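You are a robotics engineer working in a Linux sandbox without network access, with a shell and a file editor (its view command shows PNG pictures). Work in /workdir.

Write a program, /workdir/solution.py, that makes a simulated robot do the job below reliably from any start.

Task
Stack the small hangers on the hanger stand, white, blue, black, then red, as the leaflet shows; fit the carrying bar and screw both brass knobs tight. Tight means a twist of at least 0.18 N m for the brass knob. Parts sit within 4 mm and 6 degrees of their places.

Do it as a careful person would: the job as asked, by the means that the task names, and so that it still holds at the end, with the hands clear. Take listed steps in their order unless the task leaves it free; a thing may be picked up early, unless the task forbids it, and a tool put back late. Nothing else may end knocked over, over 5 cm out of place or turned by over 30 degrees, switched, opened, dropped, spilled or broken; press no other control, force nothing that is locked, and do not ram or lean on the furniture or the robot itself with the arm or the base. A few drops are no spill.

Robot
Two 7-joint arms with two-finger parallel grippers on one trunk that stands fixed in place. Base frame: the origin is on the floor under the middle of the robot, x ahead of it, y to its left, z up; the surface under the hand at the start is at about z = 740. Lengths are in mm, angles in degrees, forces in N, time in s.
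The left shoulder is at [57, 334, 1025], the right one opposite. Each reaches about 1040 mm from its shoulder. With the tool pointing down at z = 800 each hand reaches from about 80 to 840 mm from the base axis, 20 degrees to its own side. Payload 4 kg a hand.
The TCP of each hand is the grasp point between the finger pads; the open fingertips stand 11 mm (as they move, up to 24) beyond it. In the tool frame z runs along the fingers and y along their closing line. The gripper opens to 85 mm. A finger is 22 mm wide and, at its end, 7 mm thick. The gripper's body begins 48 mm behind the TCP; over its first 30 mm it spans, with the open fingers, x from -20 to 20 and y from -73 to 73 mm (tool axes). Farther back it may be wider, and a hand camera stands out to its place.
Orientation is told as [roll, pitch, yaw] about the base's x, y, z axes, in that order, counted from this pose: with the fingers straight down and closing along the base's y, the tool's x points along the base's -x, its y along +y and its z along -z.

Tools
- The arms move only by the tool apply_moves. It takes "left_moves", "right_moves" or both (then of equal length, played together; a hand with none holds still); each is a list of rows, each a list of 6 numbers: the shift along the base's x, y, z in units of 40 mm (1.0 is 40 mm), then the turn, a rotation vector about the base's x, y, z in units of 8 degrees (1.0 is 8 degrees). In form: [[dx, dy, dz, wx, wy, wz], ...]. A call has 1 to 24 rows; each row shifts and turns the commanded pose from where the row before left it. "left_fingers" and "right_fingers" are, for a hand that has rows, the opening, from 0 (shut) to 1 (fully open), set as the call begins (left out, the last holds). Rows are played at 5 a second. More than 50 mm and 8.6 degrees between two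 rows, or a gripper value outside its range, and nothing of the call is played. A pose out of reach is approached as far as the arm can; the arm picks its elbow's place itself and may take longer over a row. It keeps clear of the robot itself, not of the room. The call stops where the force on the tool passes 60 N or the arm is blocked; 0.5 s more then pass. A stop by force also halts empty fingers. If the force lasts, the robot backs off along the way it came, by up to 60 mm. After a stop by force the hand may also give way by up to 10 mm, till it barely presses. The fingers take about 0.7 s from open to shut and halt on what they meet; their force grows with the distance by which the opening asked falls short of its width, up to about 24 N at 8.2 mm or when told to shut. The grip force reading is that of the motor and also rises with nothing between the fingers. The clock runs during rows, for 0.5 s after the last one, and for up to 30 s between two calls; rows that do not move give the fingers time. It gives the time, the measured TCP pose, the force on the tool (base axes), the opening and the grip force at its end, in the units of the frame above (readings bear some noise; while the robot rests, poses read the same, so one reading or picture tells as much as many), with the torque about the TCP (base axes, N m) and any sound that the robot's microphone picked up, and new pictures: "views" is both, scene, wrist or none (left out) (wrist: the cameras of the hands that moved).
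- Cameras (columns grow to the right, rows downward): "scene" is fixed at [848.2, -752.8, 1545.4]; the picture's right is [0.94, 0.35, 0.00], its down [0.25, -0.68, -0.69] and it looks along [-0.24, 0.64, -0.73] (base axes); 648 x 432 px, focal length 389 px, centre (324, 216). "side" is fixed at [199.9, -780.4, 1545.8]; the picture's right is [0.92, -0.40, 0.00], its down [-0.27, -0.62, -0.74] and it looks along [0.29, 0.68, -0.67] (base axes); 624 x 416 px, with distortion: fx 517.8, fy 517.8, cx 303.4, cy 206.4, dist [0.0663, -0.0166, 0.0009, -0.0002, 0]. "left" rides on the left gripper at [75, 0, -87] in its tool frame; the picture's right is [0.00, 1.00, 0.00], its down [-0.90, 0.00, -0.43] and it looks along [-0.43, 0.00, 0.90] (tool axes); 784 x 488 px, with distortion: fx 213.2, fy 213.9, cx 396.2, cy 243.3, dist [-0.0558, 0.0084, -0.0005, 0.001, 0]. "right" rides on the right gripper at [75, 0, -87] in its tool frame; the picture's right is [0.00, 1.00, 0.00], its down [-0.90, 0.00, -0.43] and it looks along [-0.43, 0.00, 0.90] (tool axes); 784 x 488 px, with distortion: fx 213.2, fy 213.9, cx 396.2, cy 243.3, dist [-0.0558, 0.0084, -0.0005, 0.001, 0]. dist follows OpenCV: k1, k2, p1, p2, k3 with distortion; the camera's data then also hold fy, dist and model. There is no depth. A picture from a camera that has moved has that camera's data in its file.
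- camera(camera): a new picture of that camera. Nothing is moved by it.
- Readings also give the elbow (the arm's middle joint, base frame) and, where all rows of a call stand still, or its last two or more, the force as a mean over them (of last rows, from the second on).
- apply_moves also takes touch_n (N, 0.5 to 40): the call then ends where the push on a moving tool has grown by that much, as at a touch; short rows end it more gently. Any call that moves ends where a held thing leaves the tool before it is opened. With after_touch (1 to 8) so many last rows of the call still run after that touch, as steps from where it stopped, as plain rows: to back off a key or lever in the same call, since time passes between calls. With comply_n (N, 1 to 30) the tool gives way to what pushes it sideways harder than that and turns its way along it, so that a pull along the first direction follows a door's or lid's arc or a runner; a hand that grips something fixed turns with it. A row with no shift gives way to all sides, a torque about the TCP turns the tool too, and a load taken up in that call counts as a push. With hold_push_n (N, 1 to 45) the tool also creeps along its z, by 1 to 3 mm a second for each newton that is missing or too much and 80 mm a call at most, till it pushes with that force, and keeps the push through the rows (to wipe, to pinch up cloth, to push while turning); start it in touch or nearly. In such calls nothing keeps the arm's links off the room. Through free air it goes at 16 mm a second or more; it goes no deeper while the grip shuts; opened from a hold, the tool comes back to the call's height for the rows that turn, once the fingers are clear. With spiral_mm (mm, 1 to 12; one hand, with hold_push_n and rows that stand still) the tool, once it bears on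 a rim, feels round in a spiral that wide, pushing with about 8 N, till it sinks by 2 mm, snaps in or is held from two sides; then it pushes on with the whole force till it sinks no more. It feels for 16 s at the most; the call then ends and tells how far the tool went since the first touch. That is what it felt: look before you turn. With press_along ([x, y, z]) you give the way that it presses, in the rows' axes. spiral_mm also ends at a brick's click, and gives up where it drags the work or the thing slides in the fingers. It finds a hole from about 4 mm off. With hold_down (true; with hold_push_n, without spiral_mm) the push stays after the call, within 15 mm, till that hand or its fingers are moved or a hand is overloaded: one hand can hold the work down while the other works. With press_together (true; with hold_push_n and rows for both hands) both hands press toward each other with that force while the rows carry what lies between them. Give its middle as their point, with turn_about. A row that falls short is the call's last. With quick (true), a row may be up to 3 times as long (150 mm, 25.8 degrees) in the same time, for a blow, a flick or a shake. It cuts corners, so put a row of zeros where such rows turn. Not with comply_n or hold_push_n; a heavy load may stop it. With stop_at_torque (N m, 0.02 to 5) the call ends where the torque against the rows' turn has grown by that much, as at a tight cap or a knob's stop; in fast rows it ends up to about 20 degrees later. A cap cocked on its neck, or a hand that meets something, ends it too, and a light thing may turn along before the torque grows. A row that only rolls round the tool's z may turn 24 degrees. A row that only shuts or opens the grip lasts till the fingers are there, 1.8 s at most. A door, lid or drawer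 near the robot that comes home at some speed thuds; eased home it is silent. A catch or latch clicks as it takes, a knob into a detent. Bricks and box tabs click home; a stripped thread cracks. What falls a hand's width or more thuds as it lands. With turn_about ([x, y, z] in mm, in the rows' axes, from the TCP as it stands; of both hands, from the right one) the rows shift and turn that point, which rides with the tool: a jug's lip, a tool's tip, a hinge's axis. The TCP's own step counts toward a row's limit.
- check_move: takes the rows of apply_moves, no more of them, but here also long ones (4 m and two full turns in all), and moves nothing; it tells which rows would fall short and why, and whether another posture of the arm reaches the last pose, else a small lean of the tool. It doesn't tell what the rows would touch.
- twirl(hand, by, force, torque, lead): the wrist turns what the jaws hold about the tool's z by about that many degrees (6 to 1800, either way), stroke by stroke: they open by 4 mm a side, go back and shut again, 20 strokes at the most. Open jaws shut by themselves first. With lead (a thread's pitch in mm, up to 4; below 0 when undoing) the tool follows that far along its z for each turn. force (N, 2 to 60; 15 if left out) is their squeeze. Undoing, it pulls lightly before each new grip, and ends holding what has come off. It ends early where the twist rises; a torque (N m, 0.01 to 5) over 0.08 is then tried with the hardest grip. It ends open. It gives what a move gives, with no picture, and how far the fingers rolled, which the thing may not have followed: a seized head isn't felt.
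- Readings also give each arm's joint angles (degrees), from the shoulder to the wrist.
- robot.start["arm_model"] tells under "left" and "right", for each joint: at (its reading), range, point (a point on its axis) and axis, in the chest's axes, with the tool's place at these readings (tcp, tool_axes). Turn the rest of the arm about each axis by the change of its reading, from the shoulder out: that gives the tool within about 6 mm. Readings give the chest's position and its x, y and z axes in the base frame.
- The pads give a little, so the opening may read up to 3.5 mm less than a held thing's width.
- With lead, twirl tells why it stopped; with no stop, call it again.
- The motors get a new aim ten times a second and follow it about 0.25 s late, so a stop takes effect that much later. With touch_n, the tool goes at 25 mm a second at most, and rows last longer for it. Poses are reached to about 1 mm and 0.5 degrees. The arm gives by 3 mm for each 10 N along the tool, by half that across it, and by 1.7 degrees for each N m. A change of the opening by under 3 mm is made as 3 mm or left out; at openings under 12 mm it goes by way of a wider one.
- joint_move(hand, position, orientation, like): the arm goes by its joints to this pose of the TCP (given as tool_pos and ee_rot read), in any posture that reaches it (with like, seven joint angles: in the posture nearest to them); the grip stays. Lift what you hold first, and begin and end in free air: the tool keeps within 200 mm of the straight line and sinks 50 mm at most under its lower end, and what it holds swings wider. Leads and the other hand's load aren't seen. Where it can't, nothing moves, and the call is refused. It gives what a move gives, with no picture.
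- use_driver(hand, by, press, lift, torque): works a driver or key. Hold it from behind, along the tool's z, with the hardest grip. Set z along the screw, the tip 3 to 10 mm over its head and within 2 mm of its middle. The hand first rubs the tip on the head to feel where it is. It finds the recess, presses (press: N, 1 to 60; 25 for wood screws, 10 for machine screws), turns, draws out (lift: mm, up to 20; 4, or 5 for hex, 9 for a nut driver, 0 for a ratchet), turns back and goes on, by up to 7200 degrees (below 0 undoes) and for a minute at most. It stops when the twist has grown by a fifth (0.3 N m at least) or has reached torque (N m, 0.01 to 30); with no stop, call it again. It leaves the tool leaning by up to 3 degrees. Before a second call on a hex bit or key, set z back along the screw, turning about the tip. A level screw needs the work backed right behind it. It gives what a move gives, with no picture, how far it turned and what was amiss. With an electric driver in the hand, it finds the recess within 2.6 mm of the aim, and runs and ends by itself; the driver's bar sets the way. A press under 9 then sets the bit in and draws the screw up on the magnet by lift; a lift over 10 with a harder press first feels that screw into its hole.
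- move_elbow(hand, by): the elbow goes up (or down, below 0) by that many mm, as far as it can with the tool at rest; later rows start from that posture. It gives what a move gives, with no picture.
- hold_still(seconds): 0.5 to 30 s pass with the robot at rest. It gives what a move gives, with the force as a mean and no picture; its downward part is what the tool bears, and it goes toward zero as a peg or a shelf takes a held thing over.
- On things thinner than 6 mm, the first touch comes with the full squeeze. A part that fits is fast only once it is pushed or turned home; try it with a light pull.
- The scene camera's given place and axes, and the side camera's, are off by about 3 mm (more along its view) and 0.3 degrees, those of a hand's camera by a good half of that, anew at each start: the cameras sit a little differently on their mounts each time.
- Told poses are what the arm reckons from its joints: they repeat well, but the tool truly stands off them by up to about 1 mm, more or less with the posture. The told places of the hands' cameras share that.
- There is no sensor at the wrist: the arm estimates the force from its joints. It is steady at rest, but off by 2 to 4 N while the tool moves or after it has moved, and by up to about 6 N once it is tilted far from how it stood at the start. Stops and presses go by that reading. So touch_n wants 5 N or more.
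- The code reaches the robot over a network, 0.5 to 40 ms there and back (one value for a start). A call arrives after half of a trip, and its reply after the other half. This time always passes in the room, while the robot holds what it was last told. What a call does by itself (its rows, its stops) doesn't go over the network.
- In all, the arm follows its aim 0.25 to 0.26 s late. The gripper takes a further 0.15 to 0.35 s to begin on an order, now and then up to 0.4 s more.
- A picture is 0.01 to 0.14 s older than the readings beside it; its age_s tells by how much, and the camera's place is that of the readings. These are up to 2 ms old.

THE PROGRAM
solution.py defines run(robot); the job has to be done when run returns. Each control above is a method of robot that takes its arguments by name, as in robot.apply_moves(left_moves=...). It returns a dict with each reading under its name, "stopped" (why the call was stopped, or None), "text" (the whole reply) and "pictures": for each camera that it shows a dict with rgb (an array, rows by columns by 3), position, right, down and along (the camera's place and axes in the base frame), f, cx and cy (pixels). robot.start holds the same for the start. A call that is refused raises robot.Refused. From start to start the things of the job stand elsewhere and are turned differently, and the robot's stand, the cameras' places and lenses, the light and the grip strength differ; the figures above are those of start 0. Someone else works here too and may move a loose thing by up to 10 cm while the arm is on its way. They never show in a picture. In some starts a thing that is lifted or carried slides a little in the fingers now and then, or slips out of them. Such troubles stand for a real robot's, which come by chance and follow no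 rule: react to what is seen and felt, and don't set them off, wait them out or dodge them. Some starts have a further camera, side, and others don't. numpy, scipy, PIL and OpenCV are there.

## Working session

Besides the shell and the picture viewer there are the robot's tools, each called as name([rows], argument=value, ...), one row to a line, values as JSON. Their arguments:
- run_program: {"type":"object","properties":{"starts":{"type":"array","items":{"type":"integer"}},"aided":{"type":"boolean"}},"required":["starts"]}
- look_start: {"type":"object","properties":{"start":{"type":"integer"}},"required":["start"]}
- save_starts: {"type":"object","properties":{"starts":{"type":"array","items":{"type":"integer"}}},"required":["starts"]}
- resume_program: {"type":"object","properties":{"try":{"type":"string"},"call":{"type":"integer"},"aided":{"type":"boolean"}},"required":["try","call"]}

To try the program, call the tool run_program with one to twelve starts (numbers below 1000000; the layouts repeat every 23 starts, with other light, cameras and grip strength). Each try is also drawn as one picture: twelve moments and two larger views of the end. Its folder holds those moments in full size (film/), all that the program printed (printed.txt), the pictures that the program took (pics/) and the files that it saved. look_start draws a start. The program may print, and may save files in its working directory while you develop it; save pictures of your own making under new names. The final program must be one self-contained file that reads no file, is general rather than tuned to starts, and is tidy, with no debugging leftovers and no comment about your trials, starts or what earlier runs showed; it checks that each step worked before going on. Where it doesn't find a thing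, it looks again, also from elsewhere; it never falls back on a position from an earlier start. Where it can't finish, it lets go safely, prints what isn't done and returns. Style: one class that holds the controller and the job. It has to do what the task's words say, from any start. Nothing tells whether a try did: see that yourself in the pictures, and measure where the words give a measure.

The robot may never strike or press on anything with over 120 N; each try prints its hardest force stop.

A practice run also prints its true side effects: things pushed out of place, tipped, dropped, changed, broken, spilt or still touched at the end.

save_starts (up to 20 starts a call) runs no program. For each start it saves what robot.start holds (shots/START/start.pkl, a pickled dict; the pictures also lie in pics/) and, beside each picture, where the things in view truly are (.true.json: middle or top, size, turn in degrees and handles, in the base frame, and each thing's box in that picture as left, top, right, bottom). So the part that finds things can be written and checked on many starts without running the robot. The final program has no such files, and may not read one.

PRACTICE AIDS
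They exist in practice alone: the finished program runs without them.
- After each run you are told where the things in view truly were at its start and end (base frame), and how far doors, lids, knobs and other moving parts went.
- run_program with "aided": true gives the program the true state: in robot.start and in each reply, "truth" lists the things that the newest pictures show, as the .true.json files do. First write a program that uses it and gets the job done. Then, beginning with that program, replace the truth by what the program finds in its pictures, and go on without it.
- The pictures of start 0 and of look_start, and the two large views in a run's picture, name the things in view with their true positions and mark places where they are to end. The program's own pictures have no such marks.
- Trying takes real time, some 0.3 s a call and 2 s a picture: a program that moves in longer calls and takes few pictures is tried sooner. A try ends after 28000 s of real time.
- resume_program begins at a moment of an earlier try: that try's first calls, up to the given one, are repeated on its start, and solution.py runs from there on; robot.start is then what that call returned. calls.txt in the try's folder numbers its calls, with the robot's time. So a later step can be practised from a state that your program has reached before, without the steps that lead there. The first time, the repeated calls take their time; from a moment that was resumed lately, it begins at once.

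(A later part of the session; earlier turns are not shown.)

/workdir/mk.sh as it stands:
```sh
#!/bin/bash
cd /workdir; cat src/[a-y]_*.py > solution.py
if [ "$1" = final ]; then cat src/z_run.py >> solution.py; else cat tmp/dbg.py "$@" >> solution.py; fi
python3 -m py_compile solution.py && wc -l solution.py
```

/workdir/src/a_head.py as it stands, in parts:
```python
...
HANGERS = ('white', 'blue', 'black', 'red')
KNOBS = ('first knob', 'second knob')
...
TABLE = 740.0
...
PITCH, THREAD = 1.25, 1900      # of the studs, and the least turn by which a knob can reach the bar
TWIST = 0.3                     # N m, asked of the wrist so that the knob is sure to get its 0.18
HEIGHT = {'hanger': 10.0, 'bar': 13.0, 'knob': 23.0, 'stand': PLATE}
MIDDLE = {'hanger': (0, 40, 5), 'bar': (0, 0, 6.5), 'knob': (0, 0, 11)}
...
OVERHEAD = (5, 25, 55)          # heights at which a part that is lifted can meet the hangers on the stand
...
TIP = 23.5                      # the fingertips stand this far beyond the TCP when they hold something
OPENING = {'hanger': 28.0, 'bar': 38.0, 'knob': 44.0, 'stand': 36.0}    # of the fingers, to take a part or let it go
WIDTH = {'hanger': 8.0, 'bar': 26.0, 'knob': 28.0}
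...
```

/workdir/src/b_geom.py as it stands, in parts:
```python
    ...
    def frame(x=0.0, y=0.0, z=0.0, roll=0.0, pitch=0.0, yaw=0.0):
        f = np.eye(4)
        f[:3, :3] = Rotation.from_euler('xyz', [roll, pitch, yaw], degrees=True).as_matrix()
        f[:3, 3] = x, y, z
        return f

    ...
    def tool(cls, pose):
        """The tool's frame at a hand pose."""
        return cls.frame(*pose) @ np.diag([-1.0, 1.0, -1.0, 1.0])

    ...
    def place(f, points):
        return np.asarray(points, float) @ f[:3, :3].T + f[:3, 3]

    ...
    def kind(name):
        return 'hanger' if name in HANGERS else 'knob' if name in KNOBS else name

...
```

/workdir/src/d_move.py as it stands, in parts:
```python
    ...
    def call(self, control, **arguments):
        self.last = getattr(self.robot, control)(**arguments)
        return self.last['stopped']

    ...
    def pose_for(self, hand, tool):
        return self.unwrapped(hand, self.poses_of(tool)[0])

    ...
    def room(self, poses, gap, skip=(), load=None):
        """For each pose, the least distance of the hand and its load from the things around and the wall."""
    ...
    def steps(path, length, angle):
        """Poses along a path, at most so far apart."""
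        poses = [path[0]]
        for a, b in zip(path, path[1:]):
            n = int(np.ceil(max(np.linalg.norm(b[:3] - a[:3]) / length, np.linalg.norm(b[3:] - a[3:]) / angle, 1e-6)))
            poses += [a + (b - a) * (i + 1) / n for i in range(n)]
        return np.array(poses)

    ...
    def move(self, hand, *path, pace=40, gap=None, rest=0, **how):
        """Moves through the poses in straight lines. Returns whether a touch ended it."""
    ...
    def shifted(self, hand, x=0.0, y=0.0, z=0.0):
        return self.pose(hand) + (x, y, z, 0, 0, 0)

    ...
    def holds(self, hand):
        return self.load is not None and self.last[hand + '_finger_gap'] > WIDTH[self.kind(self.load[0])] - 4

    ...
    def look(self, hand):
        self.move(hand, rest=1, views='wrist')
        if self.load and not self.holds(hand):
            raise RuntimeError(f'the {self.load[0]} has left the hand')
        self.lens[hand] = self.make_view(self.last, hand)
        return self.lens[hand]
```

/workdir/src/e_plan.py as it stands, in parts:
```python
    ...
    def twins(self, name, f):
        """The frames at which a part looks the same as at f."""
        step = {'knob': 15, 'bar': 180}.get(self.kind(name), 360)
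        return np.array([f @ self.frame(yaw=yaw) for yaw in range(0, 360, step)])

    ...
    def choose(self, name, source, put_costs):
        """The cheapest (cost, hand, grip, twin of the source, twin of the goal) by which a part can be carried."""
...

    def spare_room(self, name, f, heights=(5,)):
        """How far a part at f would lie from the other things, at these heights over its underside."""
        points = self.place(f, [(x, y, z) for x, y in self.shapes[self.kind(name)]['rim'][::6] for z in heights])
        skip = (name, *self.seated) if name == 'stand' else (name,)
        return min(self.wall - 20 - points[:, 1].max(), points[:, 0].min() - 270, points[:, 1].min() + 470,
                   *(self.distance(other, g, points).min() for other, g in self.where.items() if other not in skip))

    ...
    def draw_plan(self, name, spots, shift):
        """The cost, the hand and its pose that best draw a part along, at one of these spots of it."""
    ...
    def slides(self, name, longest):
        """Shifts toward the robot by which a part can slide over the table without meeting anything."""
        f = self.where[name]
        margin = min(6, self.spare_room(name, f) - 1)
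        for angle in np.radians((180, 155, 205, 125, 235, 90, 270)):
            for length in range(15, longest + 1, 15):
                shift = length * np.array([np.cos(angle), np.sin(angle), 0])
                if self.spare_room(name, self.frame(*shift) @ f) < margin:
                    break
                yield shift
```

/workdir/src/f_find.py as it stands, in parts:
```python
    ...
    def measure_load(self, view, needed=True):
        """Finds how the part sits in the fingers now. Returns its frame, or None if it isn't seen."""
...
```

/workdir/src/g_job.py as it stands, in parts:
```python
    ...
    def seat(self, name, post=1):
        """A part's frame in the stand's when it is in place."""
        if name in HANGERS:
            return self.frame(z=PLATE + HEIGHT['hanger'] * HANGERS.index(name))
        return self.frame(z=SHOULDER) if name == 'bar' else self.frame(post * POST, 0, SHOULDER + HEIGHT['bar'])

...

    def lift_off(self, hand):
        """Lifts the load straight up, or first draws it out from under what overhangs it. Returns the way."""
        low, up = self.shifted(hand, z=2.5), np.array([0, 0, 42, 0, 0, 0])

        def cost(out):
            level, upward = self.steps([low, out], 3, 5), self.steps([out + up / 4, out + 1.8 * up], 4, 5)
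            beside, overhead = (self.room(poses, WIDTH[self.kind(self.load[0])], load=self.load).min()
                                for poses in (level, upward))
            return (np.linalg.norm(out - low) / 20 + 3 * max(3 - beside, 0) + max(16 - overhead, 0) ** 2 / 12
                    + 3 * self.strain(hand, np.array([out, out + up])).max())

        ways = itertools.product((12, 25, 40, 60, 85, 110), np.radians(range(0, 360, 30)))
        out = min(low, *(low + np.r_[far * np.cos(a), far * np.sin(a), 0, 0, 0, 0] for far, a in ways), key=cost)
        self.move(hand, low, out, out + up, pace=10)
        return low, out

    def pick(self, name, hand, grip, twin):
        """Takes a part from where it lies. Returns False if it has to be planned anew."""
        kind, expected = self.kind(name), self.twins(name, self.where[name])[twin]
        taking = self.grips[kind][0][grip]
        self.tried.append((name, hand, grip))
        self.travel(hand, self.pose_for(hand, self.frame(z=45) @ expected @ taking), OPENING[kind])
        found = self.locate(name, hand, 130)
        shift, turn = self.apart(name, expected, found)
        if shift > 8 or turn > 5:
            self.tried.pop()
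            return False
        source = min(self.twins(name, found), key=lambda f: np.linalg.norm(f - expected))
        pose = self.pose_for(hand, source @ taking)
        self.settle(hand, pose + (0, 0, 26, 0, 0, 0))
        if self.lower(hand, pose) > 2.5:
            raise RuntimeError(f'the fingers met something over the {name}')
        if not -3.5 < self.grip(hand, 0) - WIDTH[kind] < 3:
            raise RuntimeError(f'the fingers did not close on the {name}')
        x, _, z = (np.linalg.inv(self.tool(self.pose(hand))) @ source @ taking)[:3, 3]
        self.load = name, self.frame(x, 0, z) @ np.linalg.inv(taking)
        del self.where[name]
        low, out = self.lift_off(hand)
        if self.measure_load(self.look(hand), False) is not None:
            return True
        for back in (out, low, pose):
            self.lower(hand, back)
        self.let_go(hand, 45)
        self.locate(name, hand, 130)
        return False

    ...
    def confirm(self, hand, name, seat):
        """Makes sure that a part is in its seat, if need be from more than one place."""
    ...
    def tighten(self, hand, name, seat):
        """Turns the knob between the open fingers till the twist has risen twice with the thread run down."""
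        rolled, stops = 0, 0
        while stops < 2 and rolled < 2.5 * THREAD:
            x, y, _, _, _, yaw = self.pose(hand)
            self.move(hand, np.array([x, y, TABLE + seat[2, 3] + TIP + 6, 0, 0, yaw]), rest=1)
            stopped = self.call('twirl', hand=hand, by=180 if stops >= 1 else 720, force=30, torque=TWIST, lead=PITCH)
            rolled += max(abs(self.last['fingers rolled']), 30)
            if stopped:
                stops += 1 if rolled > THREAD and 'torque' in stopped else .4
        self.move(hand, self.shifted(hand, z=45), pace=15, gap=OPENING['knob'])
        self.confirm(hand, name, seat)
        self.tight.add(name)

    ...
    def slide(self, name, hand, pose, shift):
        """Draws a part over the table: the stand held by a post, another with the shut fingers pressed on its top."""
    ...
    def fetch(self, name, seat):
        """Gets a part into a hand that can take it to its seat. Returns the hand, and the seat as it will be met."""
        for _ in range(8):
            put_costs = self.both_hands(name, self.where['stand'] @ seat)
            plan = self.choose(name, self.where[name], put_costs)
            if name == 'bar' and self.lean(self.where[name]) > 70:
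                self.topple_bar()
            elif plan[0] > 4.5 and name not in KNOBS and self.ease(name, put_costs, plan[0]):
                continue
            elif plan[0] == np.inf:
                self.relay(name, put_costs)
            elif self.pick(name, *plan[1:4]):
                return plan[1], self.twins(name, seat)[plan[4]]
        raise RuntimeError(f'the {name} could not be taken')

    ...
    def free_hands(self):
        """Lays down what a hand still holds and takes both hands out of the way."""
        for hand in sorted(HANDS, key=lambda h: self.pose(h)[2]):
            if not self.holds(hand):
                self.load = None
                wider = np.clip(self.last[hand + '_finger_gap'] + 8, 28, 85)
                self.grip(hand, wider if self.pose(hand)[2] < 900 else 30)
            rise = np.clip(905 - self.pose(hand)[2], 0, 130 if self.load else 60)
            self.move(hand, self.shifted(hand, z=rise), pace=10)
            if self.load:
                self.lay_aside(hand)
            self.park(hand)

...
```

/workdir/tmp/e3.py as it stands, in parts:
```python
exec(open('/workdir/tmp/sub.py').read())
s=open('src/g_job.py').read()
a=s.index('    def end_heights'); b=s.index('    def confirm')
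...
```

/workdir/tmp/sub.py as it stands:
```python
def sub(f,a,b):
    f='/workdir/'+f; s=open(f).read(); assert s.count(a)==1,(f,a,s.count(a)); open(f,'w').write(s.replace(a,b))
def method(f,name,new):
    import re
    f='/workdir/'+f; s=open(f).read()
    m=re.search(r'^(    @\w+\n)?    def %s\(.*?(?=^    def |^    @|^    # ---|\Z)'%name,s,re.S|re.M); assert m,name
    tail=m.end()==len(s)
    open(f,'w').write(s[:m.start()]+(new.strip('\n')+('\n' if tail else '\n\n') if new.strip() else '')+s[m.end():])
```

```bash
cd /workdir; cat tmp/pl.sh; cat tmp/plansim.py 2>/dev/null | head -80; cat tmp/sub.py; sed -n 1,219p src/f_find.py
```

```text
#!/bin/bash
cd /workdir; (python3 tmp/plan.py 0 1 2 3 4 5 6 7 8 9 10 11 > tmp/o1.txt 2>&1 &  python3 tmp/plan.py 12 13 14 15 16 17 18 19 20 21 22 > tmp/o2.txt 2>&1; wait); cat tmp/o1.txt tmp/o2.txt | sed -E 's/ +/ /g' | awk -F'|' '{s=$1; sub(/ w.*/,"",s); o=""; for(i=1;i<=NF;i++) if ($i ~ /bar|FAIL|PUT|Err/) o=o "|" $i; print s o}' | cut -c1-230
def sub(f,a,b):
    f='/workdir/'+f; s=open(f).read(); assert s.count(a)==1,(f,a,s.count(a)); open(f,'w').write(s.replace(a,b))
def method(f,name,new):
    import re
    f='/workdir/'+f; s=open(f).read()
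    m=re.search(r'^(    @\w+\n)?    def %s\(.*?(?=^    def |^    @|^    # ---|\Z)'%name,s,re.S|re.M); assert m,name
    tail=m.end()==len(s)
    open(f,'w').write(s[:m.start()]+(new.strip('\n')+('\n' if tail else '\n\n') if new.strip() else '')+s[m.end():])
    # ------------------------------------------------------------------ finding things

    def find_room(self, views):
        """Finds the wall at the table's left end and the leaflet behind the parts."""
        maps = [self.flatten(view, 9) for view in views]
        step = sum(np.linalg.norm(np.gradient(tone, axis=1), axis=-1) * cv2.erode(weight, np.ones((1, 5)))
                   for tone, weight in maps) / (sum(weight for _, weight in maps) + 1e-5)
        edge = np.median(cv2.dilate(step, np.ones((1, 5)))[(MAP_X > 300) & (MAP_X < 950)], 0) * (MAP_Y > 480)
        self.wall = MAP_Y[edge.argmax()] + 10 if edge.max() > .04 else MAP_Y[-1]
        allowed = (MAP_X[:, None] > 750) & (np.abs(MAP_Y) < 350)
        f, score = self.match('leaflet', self.colour_map(views, 'paper'), allowed, range(-110, -69, 2))
        if score > .4:
            self.where['leaflet'] = f

    def find(self, name, views, reach=np.inf, fallen=False):
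        """Looks for a part within `reach` of where it was. Notes and returns its frame, or None."""
        kind, known = self.kind(name), self.where.get(name)
        cells = self.cells(5)
        allowed = np.float32((cells[..., 0] > 240) & (cells[..., 1] < self.wall) & (cells[..., 1] > -560))
        if known is not None:
            away = np.linalg.norm(cells[..., :2] - known[:2, 3], axis=-1)
            allowed *= (away < reach) * (1 - np.minimum(away, 200) / 2000)
        for other, f in self.where.items():
            if other == 'leaflet':
                allowed *= self.distance(other, f, cells) > 5
            elif other != name and kind == self.kind(other) == 'knob':
                allowed *= np.linalg.norm(cells[..., :2] - self.place(f, MIDDLE[kind])[:2], axis=-1) > 20
        bare = self.distance('stand', self.where['stand'], cells) > 5 if name == 'bar' else 1
        top = [name, *(part for part in self.seated if part in HANGERS and name == 'stand')][-1]
        height = round(self.seated[top][2, 3]) + 9 if top != name else 9
        rough, score = self.match(self.kind(top), self.colour_map(views, self.colour(top), height), allowed * bare)
        fits = [self.fit(name, f, views, ON_TABLE) for f in (known, rough if score > .25 else None) if f is not None]
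        best = max(fits, key=self.merit, default=(None, 0, 0))
        if known is not None and 1.1 * self.merit(fits[0]) > self.merit(best):
            best = fits[0]
        if kind == 'knob' and known is not None and self.lean(known) > 20 and fits[0][2] > .6:
            best = fits[0]          # from one side, a knob that has tipped over looks much like an upright one
        if fallen and (kind == 'knob' or best[2] < .8):
            best = max([best, *self.fallen_fits(name, views, allowed)], key=self.merit)
        f, count, share = best
        if share < .45 or count < (12 if kind == 'knob' else 50):
            return None
        self.note(name, f)
        return self.where[name]

    def fallen_fits(self, name, views, allowed):
        """Fits of a part that may have tipped over or landed on something, marked down against a level one."""
        kind = self.kind(name)
        matches = [(*self.match(kind, self.colour_map(views, self.colour(name), rise + 9), allowed), rise)
                   for rise in (0, 20, 45, 70, 108)]
        for rough, _, rise in sorted(matches, key=lambda match: match[1] * (1 if match[2] else 1.2))[-2:]:
            rough, pivot = self.frame(z=rise) @ rough, self.frame(*MIDDLE[kind])
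            if kind == 'knob':
                starts = [self.knob_at(rough, lean, yaw) for lean in KNOB_LIES
                          for yaw in range(0, 360 if lean % 180 else 1, 40)]
                fits = [self.fit(name, f, views, np.add(TIPPED, (0, 0, 8 * (rise > 0), 0, 0, 0))) for f in starts]
            else:
                tilts = itertools.product((0, -15, 15) if kind == 'hanger' else (0, 90), (0, -12, 12))
                starts = [rough @ pivot @ self.frame(0, 0, 0, *tilt) @ np.linalg.inv(pivot) for tilt in tilts]
                fits = [self.fit(name, f, views, PROPPED, along=False, radii=(10, 8, 6, 5, 4, 3, 2, 1.5))
                        for f in starts]
                fits = [self.fit(name, max(fits, key=self.merit)[0], views, PROPPED)]
                rim = self.shapes[kind]['rim'] @ fits[0][0][2, :2] + fits[0][0][2, 3] - TABLE
                if rim.min() < -8 or rim.max() < 7:     # it would lie in the table, or on nothing
                    fits = []
                if kind == 'bar' and rise <= 20:
                    side = self.bar_on_side(rough)
                    fits.append(self.fit(name, side, views, ON_TABLE, [side @ self.frame(z=z) for z in (0, -6, 6)]))
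            yield from ((f, count * .93, share) for f, count, share in fits)

    def examine(self, name):
        """Looks at a knob from close by and from three sides, to learn how it has come to lie."""
        middle = self.place(self.where[name], MIDDLE['knob'])
        hand, views = min(HANDS, key=lambda h: np.linalg.norm(middle - self.shoulder[h])), []
        others = {other: f for other, f in self.where.items() if other != name}
        turn, out, high, pitch, yaw = np.array(list(itertools.product(
            (0, -30, 30), (95, 50, 0), (145, 185, 240), (0, -20, 20), range(0, 360, 30)))).T
        tools = np.array([self.tool((0, 0, 0, 0, *tilt)) for tilt in zip(pitch, yaw)])
        for side in (60, 180, 300):
            eyes = np.c_[out * np.cos(np.radians(side + turn)), out * np.sin(np.radians(side + turn)), high]
            tools[:, :3, 3] = middle + eyes - tools[:, :3, :3] @ self.mount[hand][:3, 3]
            poses, cameras = self.unwrapped(hand, self.poses_of(tools)), tools @ self.mount[hand]
            strain, facing = self.strain(hand, poses), -(cameras[:, :3, 2] * eyes).sum(1) / np.hypot(out, high)
            for i in np.argsort((np.abs(turn) + np.abs(pitch) + high - out) / 100 + strain - 2 * facing):
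                if (strain[i] < 1 and facing[i] > .75 and self.room(poses[i:i + 1], 85)[0] > 16
                        and self.in_sight(dict(self.lens[hand], frame=cameras[i]), middle[None], others)[0]):
                    self.travel(hand, poses[i], 85)
                    views.append(self.look(hand))
                    break
        if not views or self.find(name, views, 130, True) is None:
            raise RuntimeError(f'the {name} cannot be made out')

    def locate(self, name, hand, reach):
        """Finds a part anew from where the hand is."""
        found = self.find(name, [self.look(hand)], reach)
        if found is None:
            raise RuntimeError(f'the {name} is not where it was')
        return found

    def note(self, name, f):
        """Notes where a part lies, as flat on the table if it nearly is; what sits on the stand goes with it."""
        if name == 'stand' or self.lean(f) < (15 if name in KNOBS else 2) and f[2, 3] < TABLE + 5:
            spot = np.array(MIDDLE.get(self.kind(name), (0, 0, SHOULDER)))
            f = self.frame(*self.place(f, spot)[:2], TABLE, yaw=self.heading(f)) @ self.frame(*-spot[:2])
        elif name == 'bar' and self.lean(f) > 70 and f[2, 3] < TABLE + 20:
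            f = self.bar_on_side(f)
        self.where[name] = f
        if name == 'stand':
            self.where.update({part: f @ seat for part, seat in self.seated.items()})

    def in_seat(self, name, seat, views, slack=4):
        """Whether the pictures show a part in its seat; a knob may stand up to `slack` over it."""
        goal, kind = self.where['stand'] @ seat, self.kind(name)
        if kind == 'knob':
            starts = [goal, self.frame(z=8) @ goal]
            f, _, share = self.fit(name, goal, views, (2, 2, 4, .1, .1, .1), starts, tuple(self.where))
            return share > .45 and (np.abs(f[:3, 3] - goal[:3, 3]) < (4, 4, slack)).all()
        face = self.shapes[kind]['rim'] - 4 * self.shapes[kind]['normals']
        face = self.place(goal, np.c_[face, np.full(len(face), HEIGHT[kind])])
        for view in views:
            seen = self.in_sight(view, face, {'stand': self.where['stand']})
            like = self.likeness(self.tones(view, face[None])[0, seen], self.colour(name))
            if seen.mean() > .3 and like.mean() > (.9 if kind == 'bar' else .45):
                return True
        return False

    def survey(self):
        """Looks over the whole table with both hands and finds the stand and all that isn't on it yet."""
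        views = []
        for places in (((470, 240, 1040, 0), (670, 240, 1010, -20)), ((380, 330, 990, 10), (600, 80, 1020, -10))):
            for hand in HANDS:
                replies = []
                for x, y, z, pitch in places:
                    self.follow(hand, self.unwrapped(hand, (x, y * SIDE[hand], z, 0, pitch, 30 * SIDE[hand])), 85)
                    self.move(hand, rest=1, views='wrist')
                    replies.append(self.last)
                self.park(hand)
                if hand not in self.mount:
                    self.calibrate(hand, replies)
                views += [self.make_view(reply, hand) for reply in replies]
                self.lens[hand] = views[-1]
            self.find_room(views)
            self.where = {name: f for name, f in self.where.items() if name in self.seated or name not in ORDER}
            due, missing = self.undone()[0], ['stand']
            if self.find('stand', views) is not None:
                for name in [name for name in ('bar',) + HANGERS + KNOBS if name not in self.seated]:
                    upset = bool(self.setbacks) and name in (due, *KNOBS)
                    if self.find(name, views, fallen=upset) is None and not upset:
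                        self.find(name, views, fallen=True)
                    if name == due and name in self.setbacks:
                        self.check_seat(name, views)
                missing = [name for name in ORDER if name not in self.where]
            if not missing:
                return
        if 'stand' in missing or due in missing:
            raise RuntimeError('cannot find: ' + ', '.join(missing))

    def check_seat(self, name, views):
        """Takes a part as seated if it came to lie in its seat when something went wrong."""
        for post in self.free_posts():
            seat = self.seat(name, post)
            goal = self.where['stand'] @ seat
            if name in KNOBS:
                there = self.in_seat(name, seat, views, 12)
            else:
                found = self.where.get(name, goal)
                if name == 'bar':       # it may also have stayed on top of one stud or both
                    starts = [goal @ self.frame(z=z, pitch=pitch) for z, pitch in ((0, 0), (13, 6), (13, -6), (26, 0))]
                    found = self.fit(name, goal, views, PROPPED, starts, along=False)[0]
                away, turn = self.apart(name, goal, found)
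                votes = [self.in_seat(name, seat, [view]) for view in views]
                there = away < 12 and turn < (2.5 if name == 'bar' else 4) and np.mean(votes) >= .5
            if there:
                self.seated[name], self.where[name] = seat, goal
                return

    def measure_load(self, view, needed=True):
        """Finds how the part sits in the fingers now. Returns its frame, or None if it isn't seen."""
        def best_of(moves):
            starts = [prior @ pads @ self.frame(*move) @ np.linalg.inv(pads) for move in moves]
            return self.fit(name, prior, [view], spread, starts, tuple(self.where), pivot=pads)

        name, held = self.load
        tips = np.linalg.inv(held) @ self.frame(z=TIP - 4)
        pads = self.frame(*tips[:3, 3], yaw=self.heading(tips @ self.frame(yaw=90)) - 90)
        prior, spread, rolls = view['tool'] @ held, np.array(IN_HAND[self.kind(name)]), (0, 7, -7)
        if name == 'bar' and np.linalg.norm((prior - self.where['stand'])[:2, 3]) < 20:
            spread[3], rolls = .2, (0,)         # the edges of the hangers below it can look like a roll
        slides = [(0, 0, z, roll, pitch) for z, roll, pitch in itertools.product((0, -5), rolls, (0, 7, -7))]
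        slides += [(x, 0, 0, 0, pitch) for x, pitch in itertools.product((-6, 6, -12, 12), (0, -5, 5))]
        f, count, share = best_of(slides)
        if share < .5 and name not in KNOBS:    # it may have swung far about the fingertips
            swung = best_of([(0, 0, 0, 0, side * pitch) for pitch in range(13, 50, 6) for side in (1, -1)])
            if swung[1] > count + 25 and swung[2] > .5:
                f, count, share = swung
        if share > .25:
            self.load, view['load'] = (name, np.linalg.inv(view['tool']) @ f), {name: f}
            return f
        if needed:
            raise RuntimeError(f'the {name} is not seen in the hand')
        return None

    def viewpoint(self, hand, pose):
        """A pose near this one, turned alike, from which the camera sees both posts past the hand and its load."""
        stand, back = self.where['stand'], self.frame(yaw=pose[5])[:3, :3]
        marks = self.place(stand, [(x, y, z) for x in (POST, -POST) for y in (-10, 10) for z in (60, 80, 100, 125)])
        best, least = pose, np.inf
        for shift in itertools.product((0, 60, 120, 170, -60), (0, 45, -45, 90, -90), (25, 65)):
            there = pose + np.r_[back @ shift, 0, 0, 0]
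            strain = self.strain(hand, there[None])[0]
            if strain <= 1 and self.room(there[None], 30, load=self.load)[0] > 12:
                view = dict(self.lens[hand], frame=self.tool(there) @ self.mount[hand])
                others = {self.load[0]: self.tool(there) @ self.load[1]}
                seen = self.in_sight(view, marks, others, 5).reshape(2, -1).mean(1)
                cost = np.linalg.norm(shift) / 250 + strain / 5 - 2 * seen.min() - seen.max()
                if cost < least:
                    best, least = there, cost
        return best
```

```bash
cd /workdir; cat tmp/plan.py; tmp/pl.sh
```

```text
# planning-only simulation on true layouts
exec(open('/workdir/tmp/off.py').read())
import pickle,os
class R: Refused=KeyError
class Sim(Caddy):
    def slide(s,name,hand,pose,shift):
        s.o.append(f'SLIDE {name} {hand[0]} {pose.round()} by {shift[:2].round()}'); s.note(name,s.frame(*shift)@s.where[name])
    def pick(s,name,hand,grip,twin):
        g=s.poses_of(s.grips[s.kind(name)][0][grip]@s.frame(z=TIP))[0]
        s.o.append(f'{name[:3]} ov{s.spare_room(name,s.where[name],OVERHEAD):.0f} {s.lc:.1f} {hand[0]} {g[0]:.0f},{g[1]:.0f} r{g[3]:.0f} p{g[4]:.0f} y{g[5]:.0f}'); s.load=(name,None); del s.where[name]; return True
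    def choose(s,*a):
        r=super().choose(*a); s.lc=r[0]; return r
    def put_down(s,hand,goal): s.o.append(f'PUT {goal[:2,3]}'); s.note(s.load[0],goal); s.load=None
    def mount_flat(s,hand,seat): s.where[s.load[0]]=s.where['stand']@seat; s.seated[s.load[0]]=seat; s.load=None
    mount_knob=mount_flat
for s in map(int,sys.argv[1:]):
    r=R(); r.start=L(f'shots/{s}/start.pkl'); c=Sim(r); t0=time.time(); c.o=[]
    fn=f'tmp/room{s}.pkl'
    if not os.path.exists(fn):
        Rs=cal(c,s); V=[c.make_view(x,h) for x in Rs[1:] for h in HANDS]; c.find_room(V)
        pickle.dump((c.mount,{k:v for k,v in V[0].items() if k in('f','fy','cx','cy','dist','free')},c.wall,c.where),open(fn,'wb'))
    c.mount,lens,c.wall,c.where=pickle.load(open(fn,'rb'))
    for h in HANDS:
        c.lens[h]=lens
    c.where.update(true_frames(truth(s)))
    try:
        for n in HANGERS+('bar',)+KNOBS: c.install(n)
    except RuntimeError as e: c.o.append('FAIL '+str(e))
    print(s,'w%.0f'%c.wall,' | '.join(c.o),f'{time.time()-t0:.0f}s',flush=True)
0| bar ov38 2.4 r 0,0 r11 p20 y4 | PUT [420. 0.] 
1| bar ov56 1.3 l 0,0 r-5 p20 y-2 
2| bar ov-4 1.1 l -25,0 r5 p-10 y-1 
3| PUT [460. 0.] | bar ov26 2.6 l 0,0 r-11 p20 y-4 
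4| bar ov27 3.5 r -35,0 r-11 p-28 y5 
5| bar ov-4 1.8 r -45,0 r5 p20 y2 
6| SLIDE bar l [818. 162. 779. 0. -30. -60.] by [ 0. 90.] | bar ov23 2.8 l 0,0 r-11 p20 y-4 
7| PUT [460. 0.] | SLIDE bar l [861. 119. 779. -0. -30. -45.] by [-112. 160.] | bar ov-2 0.6 l 0,0 r0 p20 y0 
8| bar ov21 3.9 l -45,0 r10 p-10 y-2 
9| bar ov36 0.8 l 0,0 r0 p20 y0 | PUT [460. 0.] 
10| bar ov-2 3.5 r -55,0 r-6 p-28 y3 | PUT [460. -40.] 
11| bar ov-4 2.3 r -55,0 r-6 p-28 y3 
12| PUT [460. 0.] | SLIDE bar r [ 810. -67. 779. 0. -30. -300.] by [-52. -74.] | bar ov17 2.6 r -55,0 r0 p-28 y0 
13| bar ov26 3.1 l -25,0 r10 p-10 y-2 
14| bar ov44 0.9 l 0,0 r-5 p20 y-2 
15| bar ov18 2.3 l -45,0 r6 p-28 y-3 
16| bar ov26 1.1 r -35,0 r-5 p-10 y1 
17| SLIDE bar l [851. 38. 778. 0. -40. -60.] by [-86. 123.] | bar ov-4 0.9 l 0,0 r-5 p20 y-2 | PUT [460. 0.] 
18| bar ov0 2.3 r -25,0 r-10 p-10 y2 | PUT [460. 0.] 
19| bar ov57 1.2 l -35,0 r5 p-10 y-1 
20| bar ov2 1.6 l -25,0 r-5 p20 y-2 
21| SLIDE bar r [ 794. -91. 779. 0. -30. -300.] by [ -0. -150.] | bar ov25 1.5 r 0,0 r6 p28 y3 
22| bar ov28 1.8 r 0,0 r6 p28 y3 
```

```bash
cd /workdir; cp -r src src_bak7; python3 - <<'E'
exec(open('/workdir/tmp/sub.py').read())
sub('src/e_plan.py','''    def spare_room(self''','''    def way_out(self, hand, pose, load):
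        """The pose to which a load is best drawn before it is lifted, and whether nothing overhangs it there."""
        low, up = pose + (0, 0, 2.5, 0, 0, 0), np.array([0, 0, 42, 0, 0, 0])
        ways = itertools.product((12, 25, 40, 60, 85, 110), np.radians(range(0, 360, 30)))
        options = []
        for out in (low, *(low + np.r_[far * np.cos(a), far * np.sin(a), 0, 0, 0, 0] for far, a in ways)):
            strain = self.strain(hand, np.array([out, out + up])).max()
            if strain <= 1 or not options:
                level, upward = self.steps([low, out], 3, 5), self.steps([out + up / 4, out + 1.8 * up], 4, 5)
                beside, overhead = (self.room(poses, WIDTH[self.kind(load[0])], load[:1], load).min()
                                    for poses in (level, upward))
                cost = np.linalg.norm(out - low) / 20 + 3 * max(3 - beside, 0) + max(16 - overhead, 0) ** 2 / 12
                options.append((cost + 3 * strain, out, overhead > 5))
        return min(options, key=lambda option: option[0])[1:]

    def trapped(self, name, source, plan):
        """Whether a part that is taken by this plan could not be got out from under what overhangs it."""
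        _, hand, grip, twin, _ = plan
        taking = self.grips[self.kind(name)][0][grip]
        pose = self.pose_for(hand, self.twins(name, source)[twin] @ taking)
        return not self.way_out(hand, pose, (name, np.linalg.inv(taking)))[1]

    def spare_room(self''')
method('src/g_job.py','lift_off','')
sub('src/g_job.py','''        low, out = self.lift_off(hand)
        if self.measure_load(self.look(hand), False) is not None:
            return True
''','''        low, out = self.shifted(hand, z=2.5), self.way_out(hand, self.pose(hand), self.load)[0]
        self.move(hand, low, out, out + (0, 0, 42, 0, 0, 0), pace=10)
        if self.pose(hand)[2] > out[2] + 34 and self.measure_load(self.look(hand), False) is not None:
            return True
''')
method('src/g_job.py','ease','''
    def ease(self, name, put_costs, plan):
        """Slides a hanger or the bar that is hard to take by this plan to a better place. Returns whether it did."""
        cost = np.inf if plan[0] == np.inf or self.trapped(name, self.where[name], plan) else plan[0]
        spots = [(0, -13, 10), (0, 64, 10)] if name in HANGERS else [(x, 0, 13) for x in (0, 45, -45, 90, -90)]
        options = []
        for shift in self.slides(name, 210) if cost > 4.5 else ():
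            f = self.frame(*shift) @ self.where[name]
            plan, covered = self.choose(name, f, put_costs), max(25 - self.spare_room(name, f, OVERHEAD), 0) / 12
            options.append((plan[0] + 1 + np.linalg.norm(shift) / 150 + covered, shift, f, plan))
        for after, shift, f, plan in sorted(options, key=lambda option: option[0]):
            if after < cost and not self.trapped(name, f, plan):
                drawing = self.draw_plan(name, spots, shift)
                if drawing[0] < np.inf:
                    self.slide(name, *drawing[1:], shift)
                    return True
        return False
''')
sub('src/g_job.py','''            elif plan[0] > 4.5 and name not in KNOBS and self.ease(name, put_costs, plan[0]):''','''            elif name not in KNOBS and self.ease(name, put_costs, plan):''')
sub('src/g_job.py','''            if not self.holds(hand):
                self.load = None
''','''            if not self.holds(hand) or (self.tool(self.pose(hand)) @ self.load[1])[2, 3] < TABLE + 6:
                self.load = None
''')
method('src/g_job.py','tighten','''
    def twirl(self, hand, seat, by, torque):
        """Turns the knob between the open fingers. Returns whether the twist rose to the torque."""
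        x, y, _, _, _, yaw = self.pose(hand)
        self.move(hand, np.array([x, y, TABLE + seat[2, 3] + TIP + 6, 0, 0, yaw]), rest=1)
        return 'torque' in (self.call('twirl', hand=hand, by=by, force=30, torque=torque, lead=PITCH) or '')

    def tighten(self, hand, name, seat):
        """Runs a knob down its thread and twists it to TWIST twice, or as hard as a weaker grip can."""
        rolled, stops = 0, 0
        while stops < 2 and rolled < 2 * THREAD:
            stopped = self.twirl(hand, seat, 720 if rolled < THREAD else 360, TWIST)
            rolled += max(abs(self.last['fingers rolled']), 90)
            stops += stopped and (rolled > THREAD or abs(self.last['fingers rolled']) < 90)
        tight = any(self.twirl(hand, seat, 90, TIGHT) for _ in range(3))
        self.move(hand, self.shifted(hand, z=45), pace=15, gap=OPENING['knob'])
        self.confirm(hand, name, seat)
        if not tight:
            raise RuntimeError(f'the {name} does not get tight')
        self.tight.add(name)
''')
sub('src/a_head.py','''TWIST = 0.3                     # N m, asked of the wrist so that the knob is sure to get its 0.18
''','''TIGHT, TWIST = 0.19, 0.33       # N m: what a knob has to bear, and what is aimed at, as the wrist's reading is rough
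''')
E
grep -n "free_hands" -A14 src/g_job.py | sed -n 1,18p; tmp/pl.sh
```

```text
416:    def free_hands(self):
417-        """Lays down what a hand still holds and takes both hands out of the way."""
418-        for hand in sorted(HANDS, key=lambda h: self.pose(h)[2]):
419-            if not self.holds(hand) or (self.tool(self.pose(hand)) @ self.load[1])[2, 3] < TABLE + 6:
420-                self.load = None
421-                wider = np.clip(self.last[hand + '_finger_gap'] + 8, 28, 85)
422-                self.grip(hand, wider if self.pose(hand)[2] < 900 else 30)
423-            rise = np.clip(905 - self.pose(hand)[2], 0, 130 if self.load else 60)
424-            self.move(hand, self.shifted(hand, z=rise), pace=10)
425-            if self.load:
426-                self.lay_aside(hand)
427-            self.park(hand)
428-
429-    def lay_aside(self, hand):
430-        """Lays the load on the nearest free place, from high enough for one that hangs askew."""
--
446:                return self.free_hands()
447-            except self.troubles as trouble:
0| bar ov38 2.4 r 0,0 r11 p20 y4 | PUT [420. 0.] 
1| bar ov56 1.3 l 0,0 r-5 p20 y-2 
2| bar ov-4 1.1 l -25,0 r5 p-10 y-1 
3| PUT [460. 0.] | bar ov26 2.6 l 0,0 r-11 p20 y-4 
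4| bar ov27 3.5 r -35,0 r-11 p-28 y5 
5| bar ov-4 1.8 r -45,0 r5 p20 y2 
6| SLIDE bar l [818. 162. 779. 0. -30. -60.] by [ 0. 90.] | bar ov23 2.8 l 0,0 r-11 p20 y-4 
7| PUT [460. 0.] | SLIDE bar l [861. 119. 779. -0. -30. -45.] by [-112. 160.] | bar ov-2 0.6 l 0,0 r0 p20 y0 
8| bar ov21 3.9 l -45,0 r10 p-10 y-2 
9| bar ov36 0.8 l 0,0 r0 p20 y0 | PUT [460. 0.] 
10| bar ov-2 3.5 r -55,0 r-6 p-28 y3 | PUT [460. -40.] 
11| bar ov-4 2.3 r -55,0 r-6 p-28 y3 
12| PUT [460. 0.] | SLIDE bar r [ 810. -67. 779. 0. -30. -300.] by [-52. -74.] | bar ov17 2.6 r -55,0 r0 p-28 y0 
13| bar ov26 3.1 l -25,0 r10 p-10 y-2 
14| bar ov44 0.9 l 0,0 r-5 p20 y-2 
15| bar ov18 2.3 l -45,0 r6 p-28 y-3 
16| bar ov26 1.1 r -35,0 r-5 p-10 y1 
17| SLIDE bar l [851. 38. 778. 0. -40. -60.] by [-86. 123.] | bar ov-4 0.9 l 0,0 r-5 p20 y-2 | PUT [460. 0.] 
18| bar ov0 2.3 r -25,0 r-10 p-10 y2 | PUT [460. 0.] 
19| bar ov57 1.2 l -35,0 r5 p-10 y-1 
20| bar ov2 1.6 l -25,0 r-5 p20 y-2 
21| SLIDE bar r [ 794. -91. 779. 0. -30. -300.] by [ -0. -150.] | bar ov25 1.5 r 0,0 r6 p28 y3 
22| bar ov28 1.8 r 0,0 r6 p28 y3 
```

```bash
cd /workdir; python3 - <<'E'
exec(open('/workdir/tmp/sub.py').read())
sub('src/g_job.py','''            rolled += max(abs(self.last['fingers rolled']), 90)
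            stops += stopped and (rolled > THREAD or abs(self.last['fingers rolled']) < 90)
''','''            rolled += max(abs(self.last['fingers rolled']), 30)
            stops += stopped * (1 if rolled > THREAD else .4)
''')
s=open('tmp/plan.py').read()
s=s.replace("    def choose(s,*a):","""    def ease(s,name,pc,plan):
        if name=='bar':
            print('now',round(plan[0],1),plan[0]<np.inf and s.trapped(name,s.where[name],plan))
            if plan[0]>4.5:
              for shift in s.slides(name,210):
                f=s.frame(*shift)@s.where[name]; p=s.choose(name,f,pc)
                if p[0]<np.inf: print('  ',shift[:2].round(),round(p[0],1),'ov',round(s.spare_room(name,f,OVERHEAD)),s.trapped(name,f,p),'draw',round(s.draw_plan(name,[(x, 0, 13) for x in (0, 45, -45, 90, -90)],shift)[0],1))
        return super().ease(name,pc,plan)
    def choose(s,*a):""")
open('tmp/plan2.py','w').write(s)
E
python3 tmp/plan2.py 17 7 | cut -c1-200; python3 tmp/plan2.py 2 5 10 11 18 20 | grep now
```

```text
now inf False
   [-30.   0.] 4.5 ov 14 False draw 1.5
   [-45.   0.] 3.8 ov -1 False draw 1.6
   [-60.   0.] 3.1 ov -3 True draw 1.6
   [-75.   0.] 2.9 ov -4 True draw 1.6
   [-90.   0.] 2.5 ov -4 True draw 1.7
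   [-27.  13.] 4.5 ov 18 False draw 1.5
   [-41.  19.] 3.7 ov 5 False draw 1.5
   [-54.  25.] 3.0 ov -4 False draw 1.5
   [-68.  32.] 2.3 ov -3 True draw 1.5
   [-82.  38.] 2.5 ov -4 True draw 1.5
   [-41. -19.] 4.8 ov 2 True draw 1.5
   [-54. -25.] 3.5 ov -4 True draw 1.5
   [-68. -32.] 2.8 ov -4 True draw 1.5
   [-82. -38.] 2.1 ov -4 True draw 1.5
   [-26.  37.] 4.3 ov 20 False draw 1.5
   [-34.  49.] 3.6 ov 13 False draw 1.4
   [-43.  61.] 3.0 ov 5 False draw 1.4
   [-52.  74.] 2.5 ov -4 False draw 1.4
   [-60.  86.] 2.0 ov -2 False draw 1.3
   [-69.  98.] 1.5 ov -4 False draw 1.3
   [-77. 111.] 1.1 ov -4 False draw 1.3
   [-86. 123.] 0.9 ov -4 False draw 1.3
   [-95. 135.] 0.9 ov -4 False draw 1.2
   [-43. -61.] 3.5 ov -2 False draw 1.3
   [-52. -74.] 2.8 ov -4 False draw 1.3
   [-60. -86.] 2.3 ov -3 False draw 1.3
   [-69. -98.] 2.0 ov -4 False draw 1.2
   [ -77. -111.] 1.4 ov -4 False draw 1.2
   [ -86. -123.] 1.0 ov -4 False draw 1.2
now 0.9 False
17 w583 whi ov10 1.1 r 0,-13 r0 p10 y0 | blu ov45 0.3 l 0,-13 r0 p10 y180 | bla ov26 1.1 r 0,-13 r0 p0 y0 | red ov-46 0.3 r 0,-13 r0 p0 y180 | SLIDE bar l [851.  38. 778.   0. -40. -60.] by [-86. 123.
now inf False
   [-45.   0.] 4.1 ov 15 False draw 1.7
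   [-60.   0.] 3.4 ov 0 False draw 1.7
   [-75.   0.] 2.8 ov -4 True draw 1.7
   [-90.   0.] 2.3 ov -4 True draw 1.8
   [-105.    0.] 3.0 ov -4 True draw 1.9
   [-41.  19.] 4.1 ov 20 False draw 1.6
   [-54.  25.] 3.2 ov 6 False draw 1.5
   [-68.  32.] 2.7 ov -4 False draw 1.4
   [-82.  38.] 2.0 ov -3 True draw 1.4
   [-95.  44.] 1.5 ov -4 True draw 1.4
   [-109.   51.] 1.6 ov -4 True draw 1.4
   [-41. -19.] 4.7 ov 19 False draw 1.7
   [-54. -25.] 4.0 ov 5 False draw 1.7
   [-68. -32.] 3.2 ov -4 False draw 1.7
   [-82. -38.] 2.5 ov -4 True draw 1.7
   [-95. -44.] 1.9 ov -3 True draw 1.7
   [-109.  -51.] 1.6 ov -3 False draw 1.7
   [-34.  49.] 4.3 ov 26 False draw 1.3
   [-43.  61.] 3.4 ov 18 False draw 1.3
   [-52.  74.] 2.7 ov 10 False draw 1.3
   [-60.  86.] 2.3 ov 2 False draw 1.2
   [-69.  98.] 1.9 ov -4 False draw 1.2
   [-77. 111.] 1.3 ov -2 False draw 1.1
   [-86. 123.] 1.0 ov -4 False draw 1.1
   [-95. 135.] 0.8 ov -4 False draw 1.1
   [-103.  147.] 0.9 ov -4 False draw 1.0
   [-112.  160.] 0.6 ov -2 False draw 1.0
   [-43. -61.] 4.3 ov 16 False draw 1.5
   [-52. -74.] 3.5 ov 7 False draw 1.5
   [-60. -86.] 2.8 ov -2 False draw 1.5
   [-69. -98.] 2.3 ov -4 False draw 1.5
   [ -77. -111.] 1.9 ov -4 False draw 1.4
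   [ -86. -123.] 1.3 ov -4 False draw 1.4
   [ -95. -135.] 1.0 ov -4 False draw 1.3
   [-103. -147.] 0.8 ov -4 False draw 1.2
now 0.6 False
7 w628 sec ov22 0.8 l 0,0 r0 p25 y0 | PUT [460.   0.] | whi ov6 2.4 r 50,-13 r0 p-10 y0 | blu ov22 0.0 l 0,-13 r0 p0 y180 | bla ov58 0.5 l -25,-13 r0 p-10 y180 | red ov59 0.1 r 0,-13 r0 p10 y0 | SLIDE
now 1.1 False
now 1.8 False
now 3.5 False
now 2.3 False
now 2.3 False
now 1.6 False
```

```bash
cd /workdir; python3 - <<'E'
exec(open('/workdir/tmp/sub.py').read())
sub('src/g_job.py','max(25 - self.spare_room(name, f, OVERHEAD), 0) / 12','max(20 - self.spare_room(name, f, OVERHEAD), 0) / 6')
sub('src/e_plan.py','(180, 155, 205, 125, 235, 90, 270)','(180, 155, 205, 125, 235, 90, 270, 45, 315, 0)')
sub('src/e_plan.py','Shifts toward the robot by which','Shifts by which')
E
tmp/pl.sh | grep -E "SLIDE|FAIL|Err"; grep -c SLIDE tmp/o1.txt tmp/o2.txt; grep -o "SLIDE [a-z]*" tmp/o1.txt tmp/o2.txt | sort | uniq -c; ./mk.sh final; awk 'length>120' solution.py; sed -n '/def twirl/,/def return_to_knob/p' solution.py
```

```text
6| SLIDE bar l [818. 162. 779. 0. -30. -60.] by [ 0. 90.] | bar ov23 2.8 l 0,0 r-11 p20 y-4 
7| PUT [460. 0.] | SLIDE bar l [861. 34. 778. 0. -40. -60.] by [-43. 61.] | bar ov18 3.4 l 0,0 r-11 p20 y-4 
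12| PUT [460. 0.] | SLIDE bar r [ 810. -67. 779. 0. -30. -300.] by [-52. -74.] | bar ov17 2.6 r -55,0 r0 p-28 y0 
17| SLIDE bar l [851. 38. 778. 0. -40. -60.] by [-26. 37.] | bar ov20 4.3 l -35,0 r11 p-28 y-5 | PUT [460. 0.] 
21| SLIDE bar r [ 794. -91. 779. 0. -30. -300.] by [ -0. -135.] | bar ov22 1.5 r 0,0 r6 p28 y3 
tmp/o1.txt:3
tmp/o2.txt:4
      2 tmp/o1.txt:SLIDE bar
      1 tmp/o1.txt:SLIDE blue
      3 tmp/o2.txt:SLIDE bar
      2 tmp/o2.txt:SLIDE stand
1525 solution.py
    def twirl(self, hand, seat, by, torque):
        """Turns the knob between the open fingers. Returns whether the twist rose to the torque."""
        x, y, _, _, _, yaw = self.pose(hand)
        self.move(hand, np.array([x, y, TABLE + seat[2, 3] + TIP + 6, 0, 0, yaw]), rest=1)
        return 'torque' in (self.call('twirl', hand=hand, by=by, force=30, torque=torque, lead=PITCH) or '')

    def tighten(self, hand, name, seat):
        """Runs a knob down its thread and twists it to TWIST twice, or as hard as a weaker grip can."""
        rolled, stops = 0, 0
        while stops < 2 and rolled < 2 * THREAD:
            stopped = self.twirl(hand, seat, 720 if rolled < THREAD else 360, TWIST)
            rolled += max(abs(self.last['fingers rolled']), 30)
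            stops += stopped * (1 if rolled > THREAD else .4)
        tight = any(self.twirl(hand, seat, 90, TIGHT) for _ in range(3))
        self.move(hand, self.shifted(hand, z=45), pace=15, gap=OPENING['knob'])
        self.confirm(hand, name, seat)
        if not tight:
            raise RuntimeError(f'the {name} does not get tight')
        self.tight.add(name)

    def return_to_knob(self, name):
```

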